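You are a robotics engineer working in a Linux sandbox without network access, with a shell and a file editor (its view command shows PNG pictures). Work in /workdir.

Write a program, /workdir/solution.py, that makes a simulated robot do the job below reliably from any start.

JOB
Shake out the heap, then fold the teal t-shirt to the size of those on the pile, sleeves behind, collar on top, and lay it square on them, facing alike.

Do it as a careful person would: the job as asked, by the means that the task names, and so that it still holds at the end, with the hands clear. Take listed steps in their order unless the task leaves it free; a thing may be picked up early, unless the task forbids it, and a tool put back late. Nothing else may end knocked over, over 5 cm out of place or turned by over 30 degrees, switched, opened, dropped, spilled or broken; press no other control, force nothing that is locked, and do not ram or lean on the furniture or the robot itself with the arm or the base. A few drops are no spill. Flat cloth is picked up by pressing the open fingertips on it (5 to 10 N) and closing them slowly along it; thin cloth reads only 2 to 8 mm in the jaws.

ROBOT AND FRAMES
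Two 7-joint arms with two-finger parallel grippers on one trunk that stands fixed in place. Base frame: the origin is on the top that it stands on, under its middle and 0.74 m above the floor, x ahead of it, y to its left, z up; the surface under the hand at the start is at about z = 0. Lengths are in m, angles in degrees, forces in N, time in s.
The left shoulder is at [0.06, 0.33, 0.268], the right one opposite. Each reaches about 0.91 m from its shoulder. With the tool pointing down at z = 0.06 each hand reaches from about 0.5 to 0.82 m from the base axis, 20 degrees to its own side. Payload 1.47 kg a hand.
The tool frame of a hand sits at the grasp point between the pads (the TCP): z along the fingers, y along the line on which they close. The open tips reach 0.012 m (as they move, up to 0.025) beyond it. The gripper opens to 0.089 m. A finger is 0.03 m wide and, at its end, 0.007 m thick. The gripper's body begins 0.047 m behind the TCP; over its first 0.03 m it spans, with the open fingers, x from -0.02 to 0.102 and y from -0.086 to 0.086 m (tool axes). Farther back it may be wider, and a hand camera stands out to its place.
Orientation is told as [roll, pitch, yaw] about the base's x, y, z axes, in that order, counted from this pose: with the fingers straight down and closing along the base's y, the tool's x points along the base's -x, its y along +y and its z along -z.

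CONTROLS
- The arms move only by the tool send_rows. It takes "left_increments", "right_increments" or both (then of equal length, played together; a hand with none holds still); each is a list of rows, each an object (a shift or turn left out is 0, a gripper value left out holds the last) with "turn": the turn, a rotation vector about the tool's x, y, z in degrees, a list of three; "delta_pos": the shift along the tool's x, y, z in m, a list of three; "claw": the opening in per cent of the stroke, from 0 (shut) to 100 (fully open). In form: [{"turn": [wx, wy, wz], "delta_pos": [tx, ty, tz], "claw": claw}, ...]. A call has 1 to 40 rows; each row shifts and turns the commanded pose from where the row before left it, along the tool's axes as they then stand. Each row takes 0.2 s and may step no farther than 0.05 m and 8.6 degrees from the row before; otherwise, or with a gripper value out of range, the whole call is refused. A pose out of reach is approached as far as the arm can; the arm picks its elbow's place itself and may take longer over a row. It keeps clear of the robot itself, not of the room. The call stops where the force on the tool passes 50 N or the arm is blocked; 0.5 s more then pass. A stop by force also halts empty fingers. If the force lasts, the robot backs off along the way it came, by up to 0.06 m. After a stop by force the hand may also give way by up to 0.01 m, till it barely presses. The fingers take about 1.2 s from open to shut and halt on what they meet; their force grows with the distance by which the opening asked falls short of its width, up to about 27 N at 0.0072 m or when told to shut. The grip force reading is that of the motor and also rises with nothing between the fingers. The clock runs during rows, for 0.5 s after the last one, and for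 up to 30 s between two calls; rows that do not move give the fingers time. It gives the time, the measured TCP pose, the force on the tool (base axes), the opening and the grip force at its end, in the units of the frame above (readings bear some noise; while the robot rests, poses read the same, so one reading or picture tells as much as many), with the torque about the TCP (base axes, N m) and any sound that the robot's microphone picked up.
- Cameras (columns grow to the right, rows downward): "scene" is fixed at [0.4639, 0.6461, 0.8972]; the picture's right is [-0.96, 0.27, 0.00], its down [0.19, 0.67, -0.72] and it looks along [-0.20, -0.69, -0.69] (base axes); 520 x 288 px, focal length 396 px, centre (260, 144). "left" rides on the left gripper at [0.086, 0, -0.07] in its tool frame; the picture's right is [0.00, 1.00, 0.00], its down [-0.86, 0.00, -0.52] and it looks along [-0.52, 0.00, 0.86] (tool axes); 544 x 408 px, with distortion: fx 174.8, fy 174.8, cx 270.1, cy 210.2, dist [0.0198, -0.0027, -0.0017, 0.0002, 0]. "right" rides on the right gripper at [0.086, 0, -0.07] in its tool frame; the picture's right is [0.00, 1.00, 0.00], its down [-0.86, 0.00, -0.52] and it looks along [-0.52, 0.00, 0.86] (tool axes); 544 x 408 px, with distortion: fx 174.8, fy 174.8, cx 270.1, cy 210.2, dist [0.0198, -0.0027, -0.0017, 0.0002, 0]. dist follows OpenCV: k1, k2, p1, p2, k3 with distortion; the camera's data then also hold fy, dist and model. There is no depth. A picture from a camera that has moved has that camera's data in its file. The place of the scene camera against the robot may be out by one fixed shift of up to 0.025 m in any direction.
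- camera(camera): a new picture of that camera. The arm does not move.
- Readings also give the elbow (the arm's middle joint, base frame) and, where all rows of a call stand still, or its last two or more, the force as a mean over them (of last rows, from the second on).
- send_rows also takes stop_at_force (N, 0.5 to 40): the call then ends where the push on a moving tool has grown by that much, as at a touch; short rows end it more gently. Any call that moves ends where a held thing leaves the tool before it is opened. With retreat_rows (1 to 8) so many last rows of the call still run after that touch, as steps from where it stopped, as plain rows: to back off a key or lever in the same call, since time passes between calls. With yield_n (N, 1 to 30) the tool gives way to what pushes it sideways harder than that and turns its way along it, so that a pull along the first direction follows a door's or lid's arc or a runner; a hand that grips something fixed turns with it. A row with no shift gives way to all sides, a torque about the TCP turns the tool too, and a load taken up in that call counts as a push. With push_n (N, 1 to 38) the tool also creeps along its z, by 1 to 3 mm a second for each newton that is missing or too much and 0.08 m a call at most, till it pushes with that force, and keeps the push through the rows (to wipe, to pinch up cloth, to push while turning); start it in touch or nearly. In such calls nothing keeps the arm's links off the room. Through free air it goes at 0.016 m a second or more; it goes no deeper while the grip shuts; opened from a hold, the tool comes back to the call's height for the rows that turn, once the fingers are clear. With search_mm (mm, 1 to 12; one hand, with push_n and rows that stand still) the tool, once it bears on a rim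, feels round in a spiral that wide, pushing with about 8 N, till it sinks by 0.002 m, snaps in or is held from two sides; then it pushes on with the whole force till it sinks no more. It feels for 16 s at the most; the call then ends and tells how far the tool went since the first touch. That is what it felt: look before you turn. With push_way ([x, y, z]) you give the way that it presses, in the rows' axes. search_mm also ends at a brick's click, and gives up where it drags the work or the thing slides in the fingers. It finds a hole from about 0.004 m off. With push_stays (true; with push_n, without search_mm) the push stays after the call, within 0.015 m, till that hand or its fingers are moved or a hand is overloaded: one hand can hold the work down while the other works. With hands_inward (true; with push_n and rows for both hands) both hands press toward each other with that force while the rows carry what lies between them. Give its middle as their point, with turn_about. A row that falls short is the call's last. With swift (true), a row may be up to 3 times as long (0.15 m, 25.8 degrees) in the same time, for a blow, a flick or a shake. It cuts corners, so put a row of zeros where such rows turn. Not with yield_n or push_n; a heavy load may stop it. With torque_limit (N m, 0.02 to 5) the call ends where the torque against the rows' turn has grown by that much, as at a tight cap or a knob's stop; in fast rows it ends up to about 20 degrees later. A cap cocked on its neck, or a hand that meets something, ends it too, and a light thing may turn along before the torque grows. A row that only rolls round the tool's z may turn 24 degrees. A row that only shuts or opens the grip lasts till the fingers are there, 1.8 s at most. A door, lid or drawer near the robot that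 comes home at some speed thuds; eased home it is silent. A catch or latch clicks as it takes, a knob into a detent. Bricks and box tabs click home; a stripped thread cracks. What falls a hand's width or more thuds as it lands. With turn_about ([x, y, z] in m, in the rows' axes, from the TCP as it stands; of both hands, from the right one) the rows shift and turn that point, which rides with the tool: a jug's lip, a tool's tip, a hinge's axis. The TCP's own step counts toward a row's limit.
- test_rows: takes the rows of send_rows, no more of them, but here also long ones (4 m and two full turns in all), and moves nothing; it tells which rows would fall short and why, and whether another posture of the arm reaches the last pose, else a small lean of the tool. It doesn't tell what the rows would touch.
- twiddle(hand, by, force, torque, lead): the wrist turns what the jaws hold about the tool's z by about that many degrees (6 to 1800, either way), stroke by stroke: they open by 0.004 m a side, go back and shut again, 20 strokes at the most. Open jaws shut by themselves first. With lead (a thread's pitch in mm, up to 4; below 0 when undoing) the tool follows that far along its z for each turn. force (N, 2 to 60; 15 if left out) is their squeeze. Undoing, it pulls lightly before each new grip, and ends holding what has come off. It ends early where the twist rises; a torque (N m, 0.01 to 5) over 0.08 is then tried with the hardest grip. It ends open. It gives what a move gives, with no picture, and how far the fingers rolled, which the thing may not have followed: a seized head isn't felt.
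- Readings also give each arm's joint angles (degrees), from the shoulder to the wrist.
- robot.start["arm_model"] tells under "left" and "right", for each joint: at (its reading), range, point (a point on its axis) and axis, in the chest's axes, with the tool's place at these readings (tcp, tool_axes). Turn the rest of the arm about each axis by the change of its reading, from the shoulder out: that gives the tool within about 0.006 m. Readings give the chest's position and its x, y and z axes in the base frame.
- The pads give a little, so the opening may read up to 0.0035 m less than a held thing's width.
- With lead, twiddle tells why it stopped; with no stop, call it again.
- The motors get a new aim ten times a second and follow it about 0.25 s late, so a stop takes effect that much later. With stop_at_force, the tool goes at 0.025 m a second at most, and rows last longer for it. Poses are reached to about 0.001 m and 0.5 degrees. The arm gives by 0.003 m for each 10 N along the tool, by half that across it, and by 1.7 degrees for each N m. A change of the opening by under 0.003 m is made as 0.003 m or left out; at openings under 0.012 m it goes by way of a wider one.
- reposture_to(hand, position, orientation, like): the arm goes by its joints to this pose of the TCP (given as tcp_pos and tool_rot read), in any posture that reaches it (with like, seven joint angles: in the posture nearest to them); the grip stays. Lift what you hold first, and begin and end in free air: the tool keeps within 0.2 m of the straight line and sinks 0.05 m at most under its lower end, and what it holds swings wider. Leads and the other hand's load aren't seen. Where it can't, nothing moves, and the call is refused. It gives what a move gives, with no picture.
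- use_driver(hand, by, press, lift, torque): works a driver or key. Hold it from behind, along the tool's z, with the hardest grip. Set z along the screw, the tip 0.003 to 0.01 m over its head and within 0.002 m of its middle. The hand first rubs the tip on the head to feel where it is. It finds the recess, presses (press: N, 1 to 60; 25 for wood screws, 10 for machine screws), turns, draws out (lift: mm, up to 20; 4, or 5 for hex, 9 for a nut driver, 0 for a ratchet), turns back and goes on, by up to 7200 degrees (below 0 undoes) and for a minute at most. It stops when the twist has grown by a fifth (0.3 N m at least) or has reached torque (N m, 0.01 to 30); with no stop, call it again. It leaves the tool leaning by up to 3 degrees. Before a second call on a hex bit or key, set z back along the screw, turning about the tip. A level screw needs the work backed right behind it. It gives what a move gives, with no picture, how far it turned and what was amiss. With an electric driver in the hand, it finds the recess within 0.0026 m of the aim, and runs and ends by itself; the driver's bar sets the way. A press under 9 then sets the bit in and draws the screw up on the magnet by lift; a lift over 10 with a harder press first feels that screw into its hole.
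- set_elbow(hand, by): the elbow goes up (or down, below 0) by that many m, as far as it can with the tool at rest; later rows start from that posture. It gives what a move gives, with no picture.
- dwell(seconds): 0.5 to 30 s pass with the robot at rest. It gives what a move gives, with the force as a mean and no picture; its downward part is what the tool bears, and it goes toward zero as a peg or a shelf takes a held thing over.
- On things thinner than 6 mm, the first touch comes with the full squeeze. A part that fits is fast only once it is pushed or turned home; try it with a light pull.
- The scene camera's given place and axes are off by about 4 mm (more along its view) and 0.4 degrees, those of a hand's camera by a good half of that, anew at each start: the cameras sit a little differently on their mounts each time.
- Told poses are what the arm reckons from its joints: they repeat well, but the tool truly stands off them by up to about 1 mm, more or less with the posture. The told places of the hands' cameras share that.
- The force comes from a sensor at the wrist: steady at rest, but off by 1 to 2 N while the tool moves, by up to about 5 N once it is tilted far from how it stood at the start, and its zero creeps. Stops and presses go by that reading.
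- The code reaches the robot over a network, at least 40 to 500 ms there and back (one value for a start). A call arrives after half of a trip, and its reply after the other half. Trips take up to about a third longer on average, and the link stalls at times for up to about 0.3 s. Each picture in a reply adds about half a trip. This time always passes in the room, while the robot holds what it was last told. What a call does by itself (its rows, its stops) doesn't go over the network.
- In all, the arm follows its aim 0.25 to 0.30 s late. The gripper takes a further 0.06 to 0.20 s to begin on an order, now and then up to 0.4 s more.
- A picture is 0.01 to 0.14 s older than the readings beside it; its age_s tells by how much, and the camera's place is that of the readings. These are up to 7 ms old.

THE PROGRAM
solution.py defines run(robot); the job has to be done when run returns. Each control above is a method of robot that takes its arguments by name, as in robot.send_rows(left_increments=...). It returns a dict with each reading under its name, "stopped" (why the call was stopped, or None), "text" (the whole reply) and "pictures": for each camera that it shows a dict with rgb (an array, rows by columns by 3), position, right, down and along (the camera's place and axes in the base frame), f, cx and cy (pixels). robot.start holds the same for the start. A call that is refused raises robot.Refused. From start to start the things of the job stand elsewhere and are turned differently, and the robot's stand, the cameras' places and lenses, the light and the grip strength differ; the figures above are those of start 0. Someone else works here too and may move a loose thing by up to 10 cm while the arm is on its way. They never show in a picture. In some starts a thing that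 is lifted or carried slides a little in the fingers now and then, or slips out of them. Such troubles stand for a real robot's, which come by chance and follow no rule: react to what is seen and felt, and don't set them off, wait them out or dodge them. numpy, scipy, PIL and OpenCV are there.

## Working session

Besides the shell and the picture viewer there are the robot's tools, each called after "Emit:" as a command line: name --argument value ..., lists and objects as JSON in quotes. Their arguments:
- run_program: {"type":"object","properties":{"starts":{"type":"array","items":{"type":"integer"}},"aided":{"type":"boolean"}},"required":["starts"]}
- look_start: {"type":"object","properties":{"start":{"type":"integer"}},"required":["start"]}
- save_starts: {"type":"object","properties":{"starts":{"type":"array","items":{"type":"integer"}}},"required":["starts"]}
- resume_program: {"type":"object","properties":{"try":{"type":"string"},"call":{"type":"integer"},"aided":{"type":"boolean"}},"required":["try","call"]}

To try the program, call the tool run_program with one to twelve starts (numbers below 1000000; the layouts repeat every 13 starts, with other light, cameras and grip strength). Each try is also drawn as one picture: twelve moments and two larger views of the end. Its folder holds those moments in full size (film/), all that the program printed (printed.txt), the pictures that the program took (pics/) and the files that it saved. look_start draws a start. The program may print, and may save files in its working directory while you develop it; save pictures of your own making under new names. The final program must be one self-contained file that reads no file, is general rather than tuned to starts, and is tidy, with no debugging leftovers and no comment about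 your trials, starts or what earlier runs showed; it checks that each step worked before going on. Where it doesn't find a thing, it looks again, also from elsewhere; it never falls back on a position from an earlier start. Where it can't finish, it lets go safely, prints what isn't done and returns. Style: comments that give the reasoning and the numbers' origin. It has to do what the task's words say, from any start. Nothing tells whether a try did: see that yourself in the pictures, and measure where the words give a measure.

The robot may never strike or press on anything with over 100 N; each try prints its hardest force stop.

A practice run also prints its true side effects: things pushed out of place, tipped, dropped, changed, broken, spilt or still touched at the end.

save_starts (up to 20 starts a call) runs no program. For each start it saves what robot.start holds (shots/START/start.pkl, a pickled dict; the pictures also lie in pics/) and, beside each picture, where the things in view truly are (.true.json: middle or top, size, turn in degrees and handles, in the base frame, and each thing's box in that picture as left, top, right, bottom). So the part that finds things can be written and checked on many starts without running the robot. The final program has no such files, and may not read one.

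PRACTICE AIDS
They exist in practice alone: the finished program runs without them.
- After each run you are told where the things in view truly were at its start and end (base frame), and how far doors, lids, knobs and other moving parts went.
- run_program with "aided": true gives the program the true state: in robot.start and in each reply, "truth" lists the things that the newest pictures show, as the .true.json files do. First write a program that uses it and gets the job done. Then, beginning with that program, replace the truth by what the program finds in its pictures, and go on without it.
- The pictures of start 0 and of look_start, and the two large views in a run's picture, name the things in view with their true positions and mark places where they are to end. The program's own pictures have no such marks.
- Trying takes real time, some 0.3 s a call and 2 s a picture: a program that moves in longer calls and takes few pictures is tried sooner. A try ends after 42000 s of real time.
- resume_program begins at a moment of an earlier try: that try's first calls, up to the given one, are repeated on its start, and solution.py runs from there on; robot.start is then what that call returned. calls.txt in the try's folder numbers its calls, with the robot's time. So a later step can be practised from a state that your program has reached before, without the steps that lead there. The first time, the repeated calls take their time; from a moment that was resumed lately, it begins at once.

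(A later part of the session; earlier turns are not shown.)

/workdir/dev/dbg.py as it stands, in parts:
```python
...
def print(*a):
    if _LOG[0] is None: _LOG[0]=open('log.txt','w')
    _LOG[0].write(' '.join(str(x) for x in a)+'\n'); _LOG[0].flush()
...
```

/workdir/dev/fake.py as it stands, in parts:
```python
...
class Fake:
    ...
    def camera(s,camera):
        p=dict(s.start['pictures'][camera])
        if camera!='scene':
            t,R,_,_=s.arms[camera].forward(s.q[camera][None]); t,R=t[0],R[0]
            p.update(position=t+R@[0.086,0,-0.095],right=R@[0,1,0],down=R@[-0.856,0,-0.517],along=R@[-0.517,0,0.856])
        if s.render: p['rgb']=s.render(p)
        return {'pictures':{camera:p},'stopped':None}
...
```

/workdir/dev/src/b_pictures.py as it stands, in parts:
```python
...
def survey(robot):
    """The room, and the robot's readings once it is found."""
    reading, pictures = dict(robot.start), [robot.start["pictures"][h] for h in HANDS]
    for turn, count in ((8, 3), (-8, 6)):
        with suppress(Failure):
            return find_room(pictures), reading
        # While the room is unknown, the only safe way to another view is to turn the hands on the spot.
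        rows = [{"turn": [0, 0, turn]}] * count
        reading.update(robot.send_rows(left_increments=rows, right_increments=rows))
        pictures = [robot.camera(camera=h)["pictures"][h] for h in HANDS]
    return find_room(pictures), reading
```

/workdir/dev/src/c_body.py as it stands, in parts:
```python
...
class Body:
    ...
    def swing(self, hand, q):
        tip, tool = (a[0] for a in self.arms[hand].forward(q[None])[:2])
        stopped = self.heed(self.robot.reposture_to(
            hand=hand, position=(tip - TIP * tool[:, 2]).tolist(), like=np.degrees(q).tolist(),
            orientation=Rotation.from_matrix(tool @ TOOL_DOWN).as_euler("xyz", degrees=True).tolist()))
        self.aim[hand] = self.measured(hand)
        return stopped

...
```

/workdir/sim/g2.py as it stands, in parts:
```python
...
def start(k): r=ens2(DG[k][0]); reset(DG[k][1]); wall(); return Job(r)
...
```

```bash
cd /workdir/dev; PX=.0011 python3 fin.py 028; for d in ../runs/028_start*; do echo -n "$(basename $d | cut -c10-) $(stat -c %y $d/film.png | cut -c12-16) $(stat -c %y $d/printed.txt | cut -c12-16); "; done; echo; awk '$2>140 && $2<183' ../runs/028_start93/calls.txt | sed 's/ s / /;s/reposture_to/R/;s/send_rows/S/;s/camera/C/' | tr '\n' ';'
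```

```text
86 00:00 02:40; 87 00:00 03:11; 88 00:00 02:07; 89 00:00 03:39; 90 00:00 02:02; 91 00:00 02:27; 92 00:00 05:16; 93 00:00 01:25; 94 00:00 02:17; 95 00:00 01:51; 96 00:00 01:46; 97 00:00 03:29; 
64 142.6 S;65 146.0 S;66 147.6 S;67 148.9 S;68 150.6 S;69 154.1 S;70 159.1 S;71 160.3 S;72 161.9 S;73 163.4 S;74 164.7 R;75 165.8 R;76 166.8 S;77 168.3 S;78 169.4 S;79 170.6 S;80 171.8 S;81 173.2 S;82 174.3 S;83 175.5 S;84 176.6 S;85 178.1 S;86 179.1 S;87 180.3 S;88 181.4 S;89 182.9 S;
numpy/_core/fromnumeric.py:3860: RuntimeWarning: Mean of empty slice.
  return _methods._mean(a, axis=axis, dtype=dtype,
numpy/_core/_methods.py:144: RuntimeWarning: invalid value encountered in scalar divide
  ret = ret.dtype.type(ret / rcount)
```

View /workdir/dev/m.png

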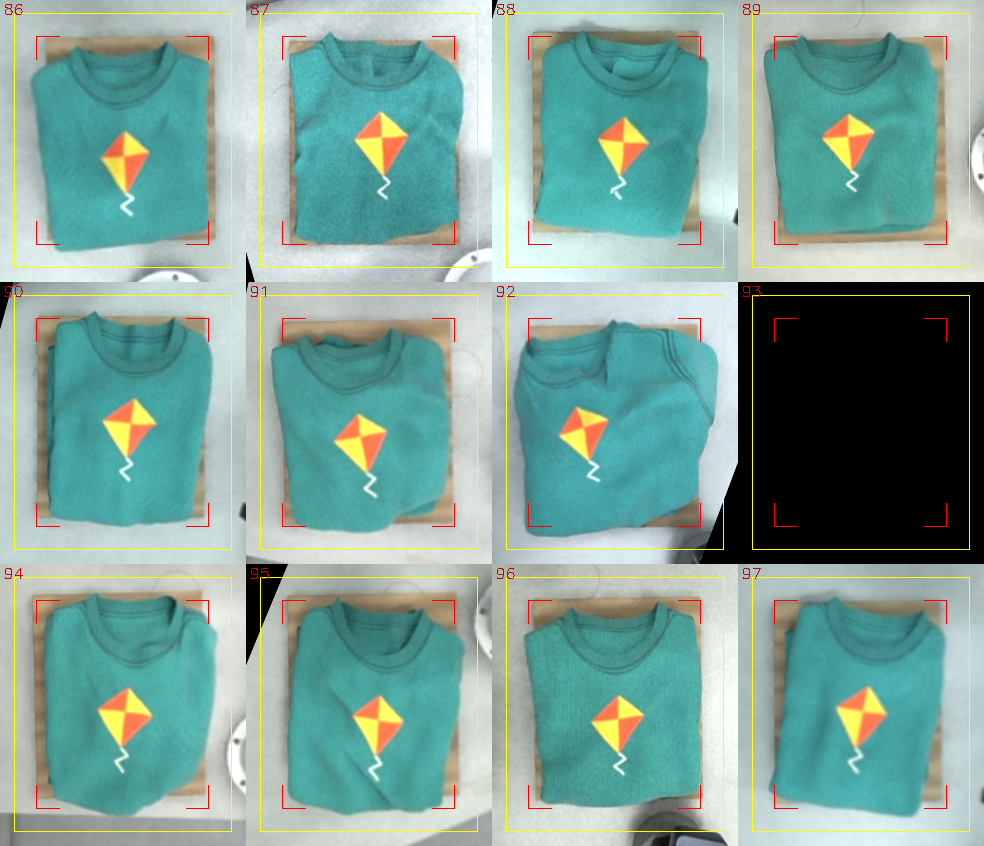

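```bash
cd /workdir; cat > solution.py <<'E'
def run(robot):
    print(list(robot.start))
    print({k: v for k, v in robot.start.items() if k not in ("pictures", "arm_model", "text") and not k.startswith("chest") and "force" not in k and "torque" not in k})
    for c in ("scene", "left", "right"):
        robot.camera(camera=c)
E
cat dev/src/f_shirt.py dev/src/e_steps.py
```

```text
# ---------------------------------------------------------------- the shirt's shape

class Outline:
    """The outline of the flat shirt, as measured in top views: x across from its middle, y down
    from the collar's tips. Each stretch is named after the part that it bounds."""

    HALF = [("collar", 0, 0.012), ("collar", 0.033, 0.009), ("collar", 0.052, 0.0),
            ("shoulder", 0.066, 0.013), ("sleeve", 0.136, 0.042), ("sleeve", 0.195, 0.072),
            ("sleeve", 0.247, 0.106), ("sleeve", 0.203, 0.188), ("side", 0.163, 0.180),
            ("side", 0.154, 0.26), ("hem", 0.150, 0.42), (None, 0, 0.42)]
    LENGTH, HALF_WIDTH = 0.42, 0.152
    HALF_SPAN = 0.235    # from the middle to a cuff, less the cloth that a pinch takes up
    PRINT = 0.135        # y of the print on the chest
    OPEN_AREA = 0.114    # four fifths of its area; a shirt that covers more has no large fold

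    def __init__(self):
        points, normals, names = [], [], []
        for (name, *a), (_, *b) in zip(self.HALF, self.HALF[1:]):
            step = np.subtract(b, a)
            count = max(1, round(np.linalg.norm(step) / 0.008))
            points += [a + step * (k + 0.5) / count for k in range(count)]
            normals += [-across(unit(step))] * count
            names += [name] * count
        self.points = np.vstack([points, np.multiply(points, [-1, 1])])
        self.normals = np.vstack([normals, np.multiply(normals, [-1, 1])])
        self.names = np.array(names * 2)

    def top_edge(self, x):
        """y of the shoulder line at x."""
        return np.interp(abs(x), *np.array([p[1:] for p in self.HALF[:7]]).T)


OUTLINE = Outline()


class Frame:
    """Axes on the table for a flat thing: y runs along down, x a quarter turn to its right.

    So on a shirt that lies face down, x points to its wearer's left."""

    def __init__(self, origin, down):
        self.origin, self.down = np.asarray(origin, float), unit(down)
        self.side = -across(self.down)

    def at(self, x, y):
        return self.origin + np.multiply.outer(x, self.side) + np.multiply.outer(y, self.down)

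    def local(self, points):
        return (points - self.origin) @ np.array([self.side, self.down]).T


# The shirt's frame; the sign of x on the side that was matched; how well the outline meets the
# rim in all (0 to 1), and for each part of that side.
Match = namedtuple("Match", "frame side score parts")
# A corner's place, and the directions in which its two edges lead up to it.
Corner = namedtuple("Corner", "tip out down")


class Cloth:
    """The shirt's silhouette in a top view."""

    def __init__(self, view, mask):
        self.view, self.mask = view, mask
        self.points = view.xy[mask]
        self.area = mask.sum() * CELL ** 2
        self.centre = self.points.mean(0)
        coloured = view.xy[mask & (view.warm > 0.5)]
        self.print = coloured.mean(0) if len(coloured) * CELL ** 2 > 4e-5 else None
        inside, outside = ndimage.distance_transform_edt(mask), ndimage.distance_transform_edt(~mask)
        self.distance = ndimage.gaussian_filter((outside - inside + mask - 0.5) * CELL, 1.0)
        by_depth, by_run = np.gradient(ndimage.gaussian_filter(self.distance, 1.5), CELL)
        self.outward = -by_depth[..., None] * view.room.ahead - by_run[..., None] * view.room.left
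        self.rim = mask & (inside < 1.2)

    def tip_near(self, point, inset):
        """Where to pinch the tip at a point of the rim, and the way that it points. The place
        lies inset within the rim, if the tip is wide enough, so that both fingers stand on cloth."""
        away = np.linalg.norm(self.points - point, axis=1)
        fit = np.minimum(-self.distance[self.mask], inset) - 0.2 * away - (away > away.min() + 2 * inset)
        return self.points[np.argmax(fit)], unit(point - self.points[away < away.min() + 0.07].mean(0))

    def nearest(self, point, inset=0.0):
        """The nearest place that lies at least inset within the rim."""
        lacking = np.maximum(0, inset + self.distance[self.mask])
        return self.points[np.argmin(np.linalg.norm(self.points - point, axis=1) + 10 * lacking)]

    def farthest(self, way):
        reach = self.points @ way
        return self.points[reach > reach.max() - 0.004].mean(0)

    def edge(self, point, out, within=0.05):
        """Where the cloth ends on the line through point along out, over a finger's width."""
        along, beside = ((self.points - point) @ np.array([out, across(out)]).T).T
        near = (np.abs(along) < within)
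        ends = [along[near & (np.abs(beside - b) < 0.004)].max(initial=-within) for b in (-0.01, 0, 0.01)]
        return point + out * np.median(ends)

    def corner(self, out, down):
        """The corner that points between out and down, from straight lines through its two edges."""
        tip = self.farthest(unit(out + down))
        (a, b), (c, d) = ([self.edge(tip - back * way, other) for back in (0.045, 0.11)]
                          for way, other in ((out, down), (down, out)))
        return Corner(crossing([a, c], [b, d]), unit(a - b), unit(c - d))

    def sharpest(self, count=6):
        """Points of the rim with the least cloth around them: most often sleeves and corners."""
        around = ndimage.gaussian_filter(self.mask.astype(np.float32), 0.022 / CELL)[self.rim]
        found = []
        for point in self.view.xy[self.rim][np.argsort(around)]:
            if len(found) < count and all(np.linalg.norm(point - other) > 0.05 for other in found):
                found.append(point)
        return found

    def hem(self):
        """The ends of the hem, if most of it lies open to view; else None.

        It is a straight stretch of the rim with stitches, a tenth darker, about 0.011 m within."""
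        rim = self.view.xy[self.rim][::4]
        ends = rim[np.argwhere(np.triu(np.abs(np.linalg.norm(rim[:, None] - rim, axis=2) - 0.26) < 0.065))]
        lines = np.linspace(ends[:, 0], ends[:, 1], 30, axis=1)
        # The edge toward the wall is the fold by which the shirt was held.
        lines = lines[(np.abs(self.view.at(self.distance, lines)).max(1) < 0.016)
                      & (self.view.at(self.outward, lines).mean(1) @ self.view.room.ahead < 0.7)]
        if not len(lines):
            return None
        out = self.view.at(self.outward, lines)
        edge = lines - out * self.view.at(self.distance, lines)[..., None]
        dark = np.max([self.view.darker(edge - within * out, out) for within in np.arange(0.007, 0.024, CELL)], 0)
        stitched = (dark > 0.04).mean(1)
        best = np.argmax((stitched - 0.3) * np.linalg.norm(lines[:, 0] - lines[:, -1], axis=1))
        note("hem", stitched=stitched[best])
        return lines[best, [0, -1]] if stitched[best] > 0.75 else None

    def agreement(self, placings, slack):
        """How well each point of the outline meets the rim (0 to 1), for placings (n by 3: the
        collar's place and the heading toward the hem)."""
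        down = direction(placings[:, 2]).T
        axes = np.stack([-across(down.T).T, down], 1)
        points = placings[:, None, :2] + OUTLINE.points @ axes
        facing = (self.view.at(self.outward, points) * (OUTLINE.normals @ axes)).sum(-1)
        return np.exp(-(self.view.at(self.distance, points) / slack) ** 2) * np.clip((facing - 0.6) / 0.3, 0, 1)

    def match(self, out):
        """The side of the shirt that lies flattest; in doubt the one toward out."""
        return max((self.match_side(side) for side in (-1, 1)),
                   key=lambda match: match.score + 0.1 * (match.side * match.frame.side @ out > 0))

    def match_side(self, side):
        """Lays the outline on the silhouette so that most of one side meets the rim. Collar,
        shoulder and sleeve count most, as folds may mimic the straight parts."""
        own = OUTLINE.points[:, 0] * side > 0
        weights = {"collar": (2, 2), "shoulder": (1, 2), "sleeve": (0.3, 1.5), "side": (0, 0.7), "hem": (0.3, 0.7)}
        if self.area > OUTLINE.OPEN_AREA:
            weights.update(side=(2, 3), hem=(2, 3))
        weight = np.array([weights[name][int(mine)] for name, mine in zip(OUTLINE.names, own)])
        rim, outward = self.view.xy[self.rim][::3], self.outward[self.rim][::3]
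        facing = np.degrees(np.arctan2(outward[:, 1], outward[:, 0]))
        # The middles of collar, cuff and hem are tried at each point of the rim.
        placings = []
        for mark in ([0, 0.012], [side * 0.225, 0.147], [0, OUTLINE.LENGTH]):
            k = np.argmin(np.linalg.norm(OUTLINE.points - mark, axis=1))
            for turn in range(-20, 21, 5):
                down = facing + turn + 90 - heading(OUTLINE.normals[k])
                offset = OUTLINE.points[k, 0] * direction(down - 90) + OUTLINE.points[k, 1] * direction(down)
                placings.append(np.column_stack([rim - offset.T, down]))
        placings = np.vstack(placings)
        if self.print is not None:
            off = np.linalg.norm(placings[:, :2] + OUTLINE.PRINT * direction(placings[:, 2]).T - self.print, axis=1)
            placings = placings[off < off.min() + 0.05]
        steps = np.stack(np.meshgrid(*[[-1, 0, 1]] * 3), -1).reshape(-1, 3) * [1, 1, 250]
        for keep, step, slack in ((60, 0.006, 0.014), (30, 0.004, 0.011), (10, 0.002, 0.009), (4, 0.001, 0.009)):
            best = placings[np.argsort(self.agreement(placings, slack) @ weight)[-keep:]]
            placings = (best[:, None] + step * steps).reshape(-1, 3)
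        best = placings[np.argmax(self.agreement(placings, 0.009) @ weight)]
        meets = self.agreement(best[None], 0.012)[0]
        return Match(Frame(best[:2], direction(best[2])), side, meets @ weight / weight.sum(),
                     {name: meets[(OUTLINE.names == name) & own].mean() for name in weights})

    def flap_on_top(self, match):
        """The direction of the crease, where the shirt is folded from the matched corner of its
        hem to the other sleeve and the hem's part lies on top; else None."""
        frame, side = match.frame, match.side
        if match.parts["side"] < 0.2 or self.view.at(self.mask, frame.at(-side * 0.06, 0.37)):
            return None
        tip, armpit = self.farthest(unit(frame.down + 0.7 * side * frame.side)), frame.at(-side * 0.158, 0.15)
        beyond = side * across(unit(tip - armpit))
        first, second = (self.edge(armpit + share * (tip - armpit), beyond, 0.08) for share in (0.2, 0.75))
        crease = unit(second - first)
        # The flap's side seam then casts a thin shadow, which is sought within 0.04 m of its place.
        shifts, along = np.arange(-0.04, 0.041, 0.002), np.linspace(0, 1, 30)
        x = -side * (OUTLINE.HALF_WIDTH + shifts[:, None, None] * (1 - along) + shifts[:, None] * along)
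        light = np.log(self.view.rgb[..., 1] + 5.0)
        before, on, after = (self.view.at(light, first + mirrored(frame.at(x + off, 0.23 + 0.14 * along) - first, crease))
                             for off in (-0.005, 0, 0.005))
        # It darkens the cloth by 5 to 12 per cent; smooth cloth varies by under 2.
        return crease if np.percentile((before + after) / 2 - on, 30, axis=-1).max() > 0.035 else None


def collar_place(view, frame):
    """The neck's place in frame, if the collar's front seam shows near its origin; else None.

    The seam is an arc of 0.056 m about the neck, a tenth darker than the cloth beside it."""
    light = np.log(view.rgb[..., 1] + np.float32(5))
    places = np.mgrid[-0.046:0.047:CELL, -0.024:0.049:CELL].reshape(2, -1).T
    arc = direction(np.linspace(25, 155, 25)).T

    def along(radius):
        rows, columns = view.cell(frame.at(*(places[:, None] + radius * arc).T)).astype(np.float32).T
        return cv2.remap(light, columns, rows, cv2.INTER_LINEAR)

    dark = np.max([np.clip((along(r - 0.005) + along(r + 0.005)) / 2 - along(r), -0.08, 0.08).mean(1)
                   for r in (0.051, 0.056, 0.061)], 0)
    note("collar", dark=dark.max())
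    return places[dark.argmax()] if dark.max() > 0.035 else None


class Sheet:
    """The shirt as it lies face up, its hem roughly along down and its unfolded side along out.

    The frame starts between the collar's tips; side is the sign of x toward out."""

    def __init__(self, cloth, down, out):
        self.cloth = cloth
        rough = Frame(cloth.print - OUTLINE.PRINT * down, down)
        self.collar = collar_place(cloth.view, rough)
        middle = 0 if self.collar is None else self.collar[0]
        x, y = rough.local(cloth.points).T
        neck = rough.at(middle, np.mean([y[np.abs(x - middle - tip) < 0.02].min(initial=0.1) for tip in (-0.05, 0.05)]))
        self.corner = cloth.corner(out, down)
        self.frame = Frame(neck, self.corner.tip - OUTLINE.HALF_WIDTH * self.corner.out - neck)
        self.side = np.sign(out @ self.frame.side)

    def faults(self):
        """How far it is from lying flat, in several respects; over 1 is too far."""
        frame, cloth, corner = self.frame, self.cloth, self.corner
        places = self.side * np.linspace(-0.05, 0.11, 9)
        hem = np.array([frame.local(cloth.edge(frame.at(x, OUTLINE.LENGTH), frame.down, 0.06))[1] for x in places])
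        return {"collar": 2 * (self.collar is None),
                "length": abs(hem[:6].mean() - OUTLINE.LENGTH - 0.005) / 0.026,
                "hem": np.ptp(hem - np.polyval(np.polyfit(places, hem, 1), places)) / 0.016,
                "corner": abs(corner.out @ corner.down) / 0.3,
                "print": abs(frame.local(cloth.print)[0]) / 0.03}

    def crease(self):
        """A frame on the folded side's edge, level with the neck, and how far the edge strays from it."""
        frame, rows = self.frame, np.linspace(0.06, 0.39, 12)
        ends = [self.cloth.edge(frame.at(-self.side * 0.1, y), -self.side * frame.side, 0.08) for y in rows]
        edge = frame.local(np.array(ends))[:, 0]
        slope, offset = np.polyfit(rows, edge, 1)
        return Frame(frame.at(offset, 0), frame.down + slope * frame.side), np.abs(edge - offset - slope * rows).max()


class Strip:
    """The shirt with both its sides folded under; down tells roughly where its hem lies."""

    def __init__(self, cloth, down):
        self.frame = Frame(cloth.centre, down)
        for _ in range(2):
            x, y = self.frame.local(cloth.points).T
            self.length = np.ptp(y) + CELL
            # The rounded ends are left out.
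            rows = y.min() + self.length * np.linspace(0.12, 0.92, 30)
            edges = np.array([np.percentile(x[np.abs(y - row) < 0.005], (0, 100)) for row in rows])
            slope, offset = np.polyfit(rows, edges.mean(1), 1)
            self.frame = Frame(self.frame.at(offset + slope * y.min(), y.min()), self.frame.down + slope * self.frame.side)
        reach = (edges - (offset + slope * rows)[:, None]) * [-1, 1] + CELL / 2
        # The upper half will be the top, and the lower one may be narrower.
        self.width = 2 * np.median(reach[:15].mean(1))
        self.uneven = max(reach.max() - self.width / 2, self.width / 2 - reach[:15].min())
        self.collar = collar_place(TopView(cloth.view.room, cloth.view.shots, 0.018), self.frame)


# ---------------------------------------------------------------- steps that routes are made of

def leans(*sizes):
    return np.array([(0, 0)] + [size * direction(d) for size in sizes for d in range(0, 360, 45)])


HIGH_LEANS = leans(25, 45, 65, 85)     # under the shelf a raised hand has to lie nearly level
LOW_LEANS = leans(15, 30, 45, 60)


def pitches(way, sizes, sideways=(0,)):
    """Leans toward way (below 0: away from it), which turn held cloth about its own edge."""
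    return np.array([size * way + side * across(way) for size in sizes for side in sideways])


def through(points, turn=0.0, twists=(0,), choices=HIGH_LEANS, weight=1.0, liked=(0, 0)):
    """A step through points that ends turned by turn and any of twists, with any lean in choices."""
    ends = np.array([[turn + twist, *lean] for twist in twists for lean in choices])
    ways = np.zeros((len(ends), len(points), 6))
    ways[..., :3], ways[..., 3:] = points, ends[:, None]
    costs = np.abs(ends[:, 0] - turn) + np.linalg.norm(ends[:, 1:] - liked, axis=1)
    return Step(ways, weight * costs / 60)


def shortening(opening):
    """How far open fingertips stand back from shut ones: they swing on links of 0.055 m."""
    return 0.055 - np.sqrt(0.055 ** 2 - np.maximum(opening / 2 - 0.008, 0) ** 2)


class Pinch:
    """A place to pinch cloth. The fingers stand open along the line out, around middle.

    They meet at point. With one_sided (0 to 1), that is where the inner finger stands, and the outer
    one sweeps the cloth up to it, so that the rest of the shirt is not drawn along."""

    HOVER = 0.007
    TILTS = (0, -12, 12, -24, 24, -36, 36)

    def __init__(self, middle, out, opening=0.034, one_sided=0.0, twists=(0,), surface=0.003, easy_tilt=18):
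        self.middle, self.out, self.opening = np.asarray(middle, float), unit(out), opening
        self.reach = one_sided * opening / 2
        self.point = self.middle - self.reach * self.out
        self.twists, self.surface, self.easy_tilt = twists, surface, easy_tilt

    def approach(self, tilts=TILTS):
        """A step to just over the cloth.

        The hand may tilt about the closing line only, so that both fingers touch alike; their
        lower corners, 0.012 m from the middle, then come first."""
        ways, costs = [], []
        for twist in self.twists:
            for yaw in heading(self.out) + twist + np.array([-90, 90]):
                for tilt in tilts:
                    z = self.surface + self.HOVER + 0.012 * abs(np.sin(np.radians(tilt))) - shortening(self.opening)
                    ways.append(pose(self.middle, z, yaw, tilt * direction(yaw)))
                    costs.append((tilt / self.easy_tilt) ** 2 + abs(twist) / 20)
        return Step(ways, costs)


class Lay:
    """The way in which both hands lay down a shirt that reaches hanging below them.

    They go toward the wall (toward = 1) or away from it (-1). What lay beyond the pinches hangs
    as a flap. With tuck it hangs in front and comes to lie beneath, and the same face stays up;
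    otherwise the shirt is turned over."""

    def __init__(self, hanging, toward=1, tuck=False):
        self.hanging, self.toward, self.tuck = hanging, toward, tuck
        # Fingers that point at the wall get nearer to it than upright ones.
        self.back = 0.03 if toward < 0 else 0.08 if tuck else 0.06
        self.front = self.back + hanging
        # Fingers that point back at the shirt lay the crease in their jaws outward.
        self.pitch = -30 * toward * tuck

    def held_at(self, front):
        """The depth at which the shirt can swing freely."""
        return front if self.toward > 0 else 0.11

    def way(self, front):
        """Stretches of depths and heights between the depths back and front."""
        travel, start = front - self.back, front if self.toward > 0 else self.back
        # Cloth for which there is no room stays slack: beside the hands, or if these are to make
        # a crease, in the sleeve that touches first.
        length = travel if self.tuck else self.hanging
        # The hands set off faster than they sink, so that the lowest tip trails.
        way = [[(0, length + 0.012)], [(0.07, length - 0.05), (min(length - 0.1, travel - 0.02), 0.1)], [(travel, 0.014)]]
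        return [[(start - self.toward * gone, z) for gone, z in stretch] for stretch in way]
```

Emit:
save_starts --starts '[92,93,97,88,89,86]'

```text
shots/92: start.pkl, pics/000_scene.true.json, pics/000_right.true.json, pics/000_left.true.json
shots/93: start.pkl, pics/000_scene.true.json, pics/000_right.true.json, pics/000_left.true.json
shots/97: start.pkl, pics/000_scene.true.json, pics/000_right.true.json, pics/000_left.true.json
shots/88: start.pkl, pics/000_scene.true.json, pics/000_right.true.json, pics/000_left.true.json
shots/89: start.pkl, pics/000_scene.true.json, pics/000_right.true.json, pics/000_left.true.json
shots/86: start.pkl, pics/000_scene.true.json, pics/000_right.true.json, pics/000_left.true.json
```

Emit:
resume_program --try "028_start93" --call 75

```text
start 93: the program ran to its end; ended at 166 s after 3 calls; force stops 0; side effects: none; picture: runs/030_start93/film.png
truly, at the start (base frame, m): teal t-shirt middle [0.144, 0.119, 0.032], its own corners (two of the hem, then the upper outer ends) [[0.153, 0.162, 0.001], [0.173, 0.113, 0.002], [0.157, 0.006, 0.001], [0.089, 0.156, 0.001]], the middle of its top edge [0.142, 0.084, 0.044], 20% lying open; folded teal t-shirt middle [0.164, -0.527, 0.039], turned -87.0 degrees; folded teal t-shirt middle [0.173, -0.524, 0.018], turned -89.0 degrees; display board middle [0.167, -0.525, 0.004], turned -88.0 degrees
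truly, at the end (base frame, m): teal t-shirt middle [0.216, 0.032, 0.006], its own corners (two of the hem, then the upper outer ends) [[0.089, -0.198, 0.004], [0.279, -0.057, 0.001], [0.454, 0.12, 0.008], [0.144, 0.113, 0.001]], the middle of its top edge [0.217, 0.219, 0.002], 73% lying open; folded teal t-shirt middle [0.164, -0.527, 0.039], turned -87.0 degrees; folded teal t-shirt middle [0.173, -0.524, 0.018], turned -89.0 degrees; display board middle [0.167, -0.525, 0.004], turned -88.0 degrees
['stopped', 'text', 'clock', 'left_tcp_pos', 'left_tool_rot', 'left_wrist_force', 'left_torque', 'left_finger_gap', 'left_grip_force', 'left_joint angles', 'left_elbow', 'right_tcp_pos', 'right_tool_rot', 'right_wrist_force', 'right_torque', 'right_finger_gap', 'right_grip_force', 'right_joint angles', 'right_elbow', 'chest position', 'chest axes', 'pictures', 'arm_model']
{'stopped': None, 'clock': 165.5, 'left_tcp_pos': [0.1567, 0.0995, 0.2655], 'left_tool_rot': [0.3, -6.5, 90.7], 'left_finger_gap': 0.0396, 'left_joint angles': [61.9, -40.7, 5.5, 144.2, 1.3, 82.5, -23.7], 'left_elbow': [-0.0159, 0.4609, 0.524], 'right_tcp_pos': [0.1207, -0.1354, 0.1668], 'right_tool_rot': [34.9, 30.4, 98.7], 'right_finger_gap': 0.0405, 'right_joint angles': [24.3, -10.9, 34.5, 140.7, 14.0, 93.2, 141.9], 'right_elbow': [0.0362, -0.308, 0.5641]}
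```

```bash
cd /workdir; cp solution.py /tmp/stub.py; cat solution.py | head -40; cd dev; python3 final.py; ls; wc -l src/*.py
```

```text
def run(robot):
    print(list(robot.start))
    print({k: v for k, v in robot.start.items() if k not in ("pictures", "arm_model", "text") and not k.startswith("chest") and "force" not in k and "torque" not in k})
    for c in ("scene", "left", "right"):
        robot.camera(camera=c)
2227 lines
all.sh
big.py
build.sh
common.py
crop.py
dbg.py
diag.pkl
e1.py
e2.py
e3.py
e4.py
e5.py
e6.py
e7.py
ed.py
endt.py
fake.py
fake2.py
fin.py
final.py
first.py
flap.py
flap2.py
harness.py
hem.py
hem2.py
hem3.py
hem4.py
lib0.py
log.txt
m.png
m0.png
m1.png
m2.png
m_left.png
m_right.png
m_scene.png
mkh.py
mont.py
mt.py
mt2.py
o0.png
o1.png
o1.py
odd.py
odd2.py
old
ph.py
piles.pkl
pin.py
pk.py
pk2.py
ps.py
rep.py
rnd.out
rnd.py
rooms.pkl
seq.py
sm.py
src
st.py
start9.py
t1.py
t10.py
t11.py
t12.py
t13.py
t14.py
t15.py
t16.py
t17.py
t18.py
t19.py
t2.py
t20.py
t21.py
t22.py
t23.py
t24.py
t25.py
t26.py
t27.py
t28.py
t3.py
t30.py
t31.py
t4.py
t40.py
t41.py
t42.py
t43.py
t44.py
t45.py
t46.py
t47.py
t48.py
t49.py
t5.py
t50.py
t51.py
t6.py
t7.py
t8.py
t9.py
tf.py
tf2.py
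tr.py
var1.py
vcat.py
viz.py
vs.py
why.py
   281 src/a_geometry.py
   105 src/b_pictures.py
   488 src/c_body.py
   142 src/d_sight.py
    89 src/e_steps.py
   272 src/f_shirt.py
   164 src/g_pile.py
   216 src/h_worker.py
   505 src/i_job.py
  2262 total
```

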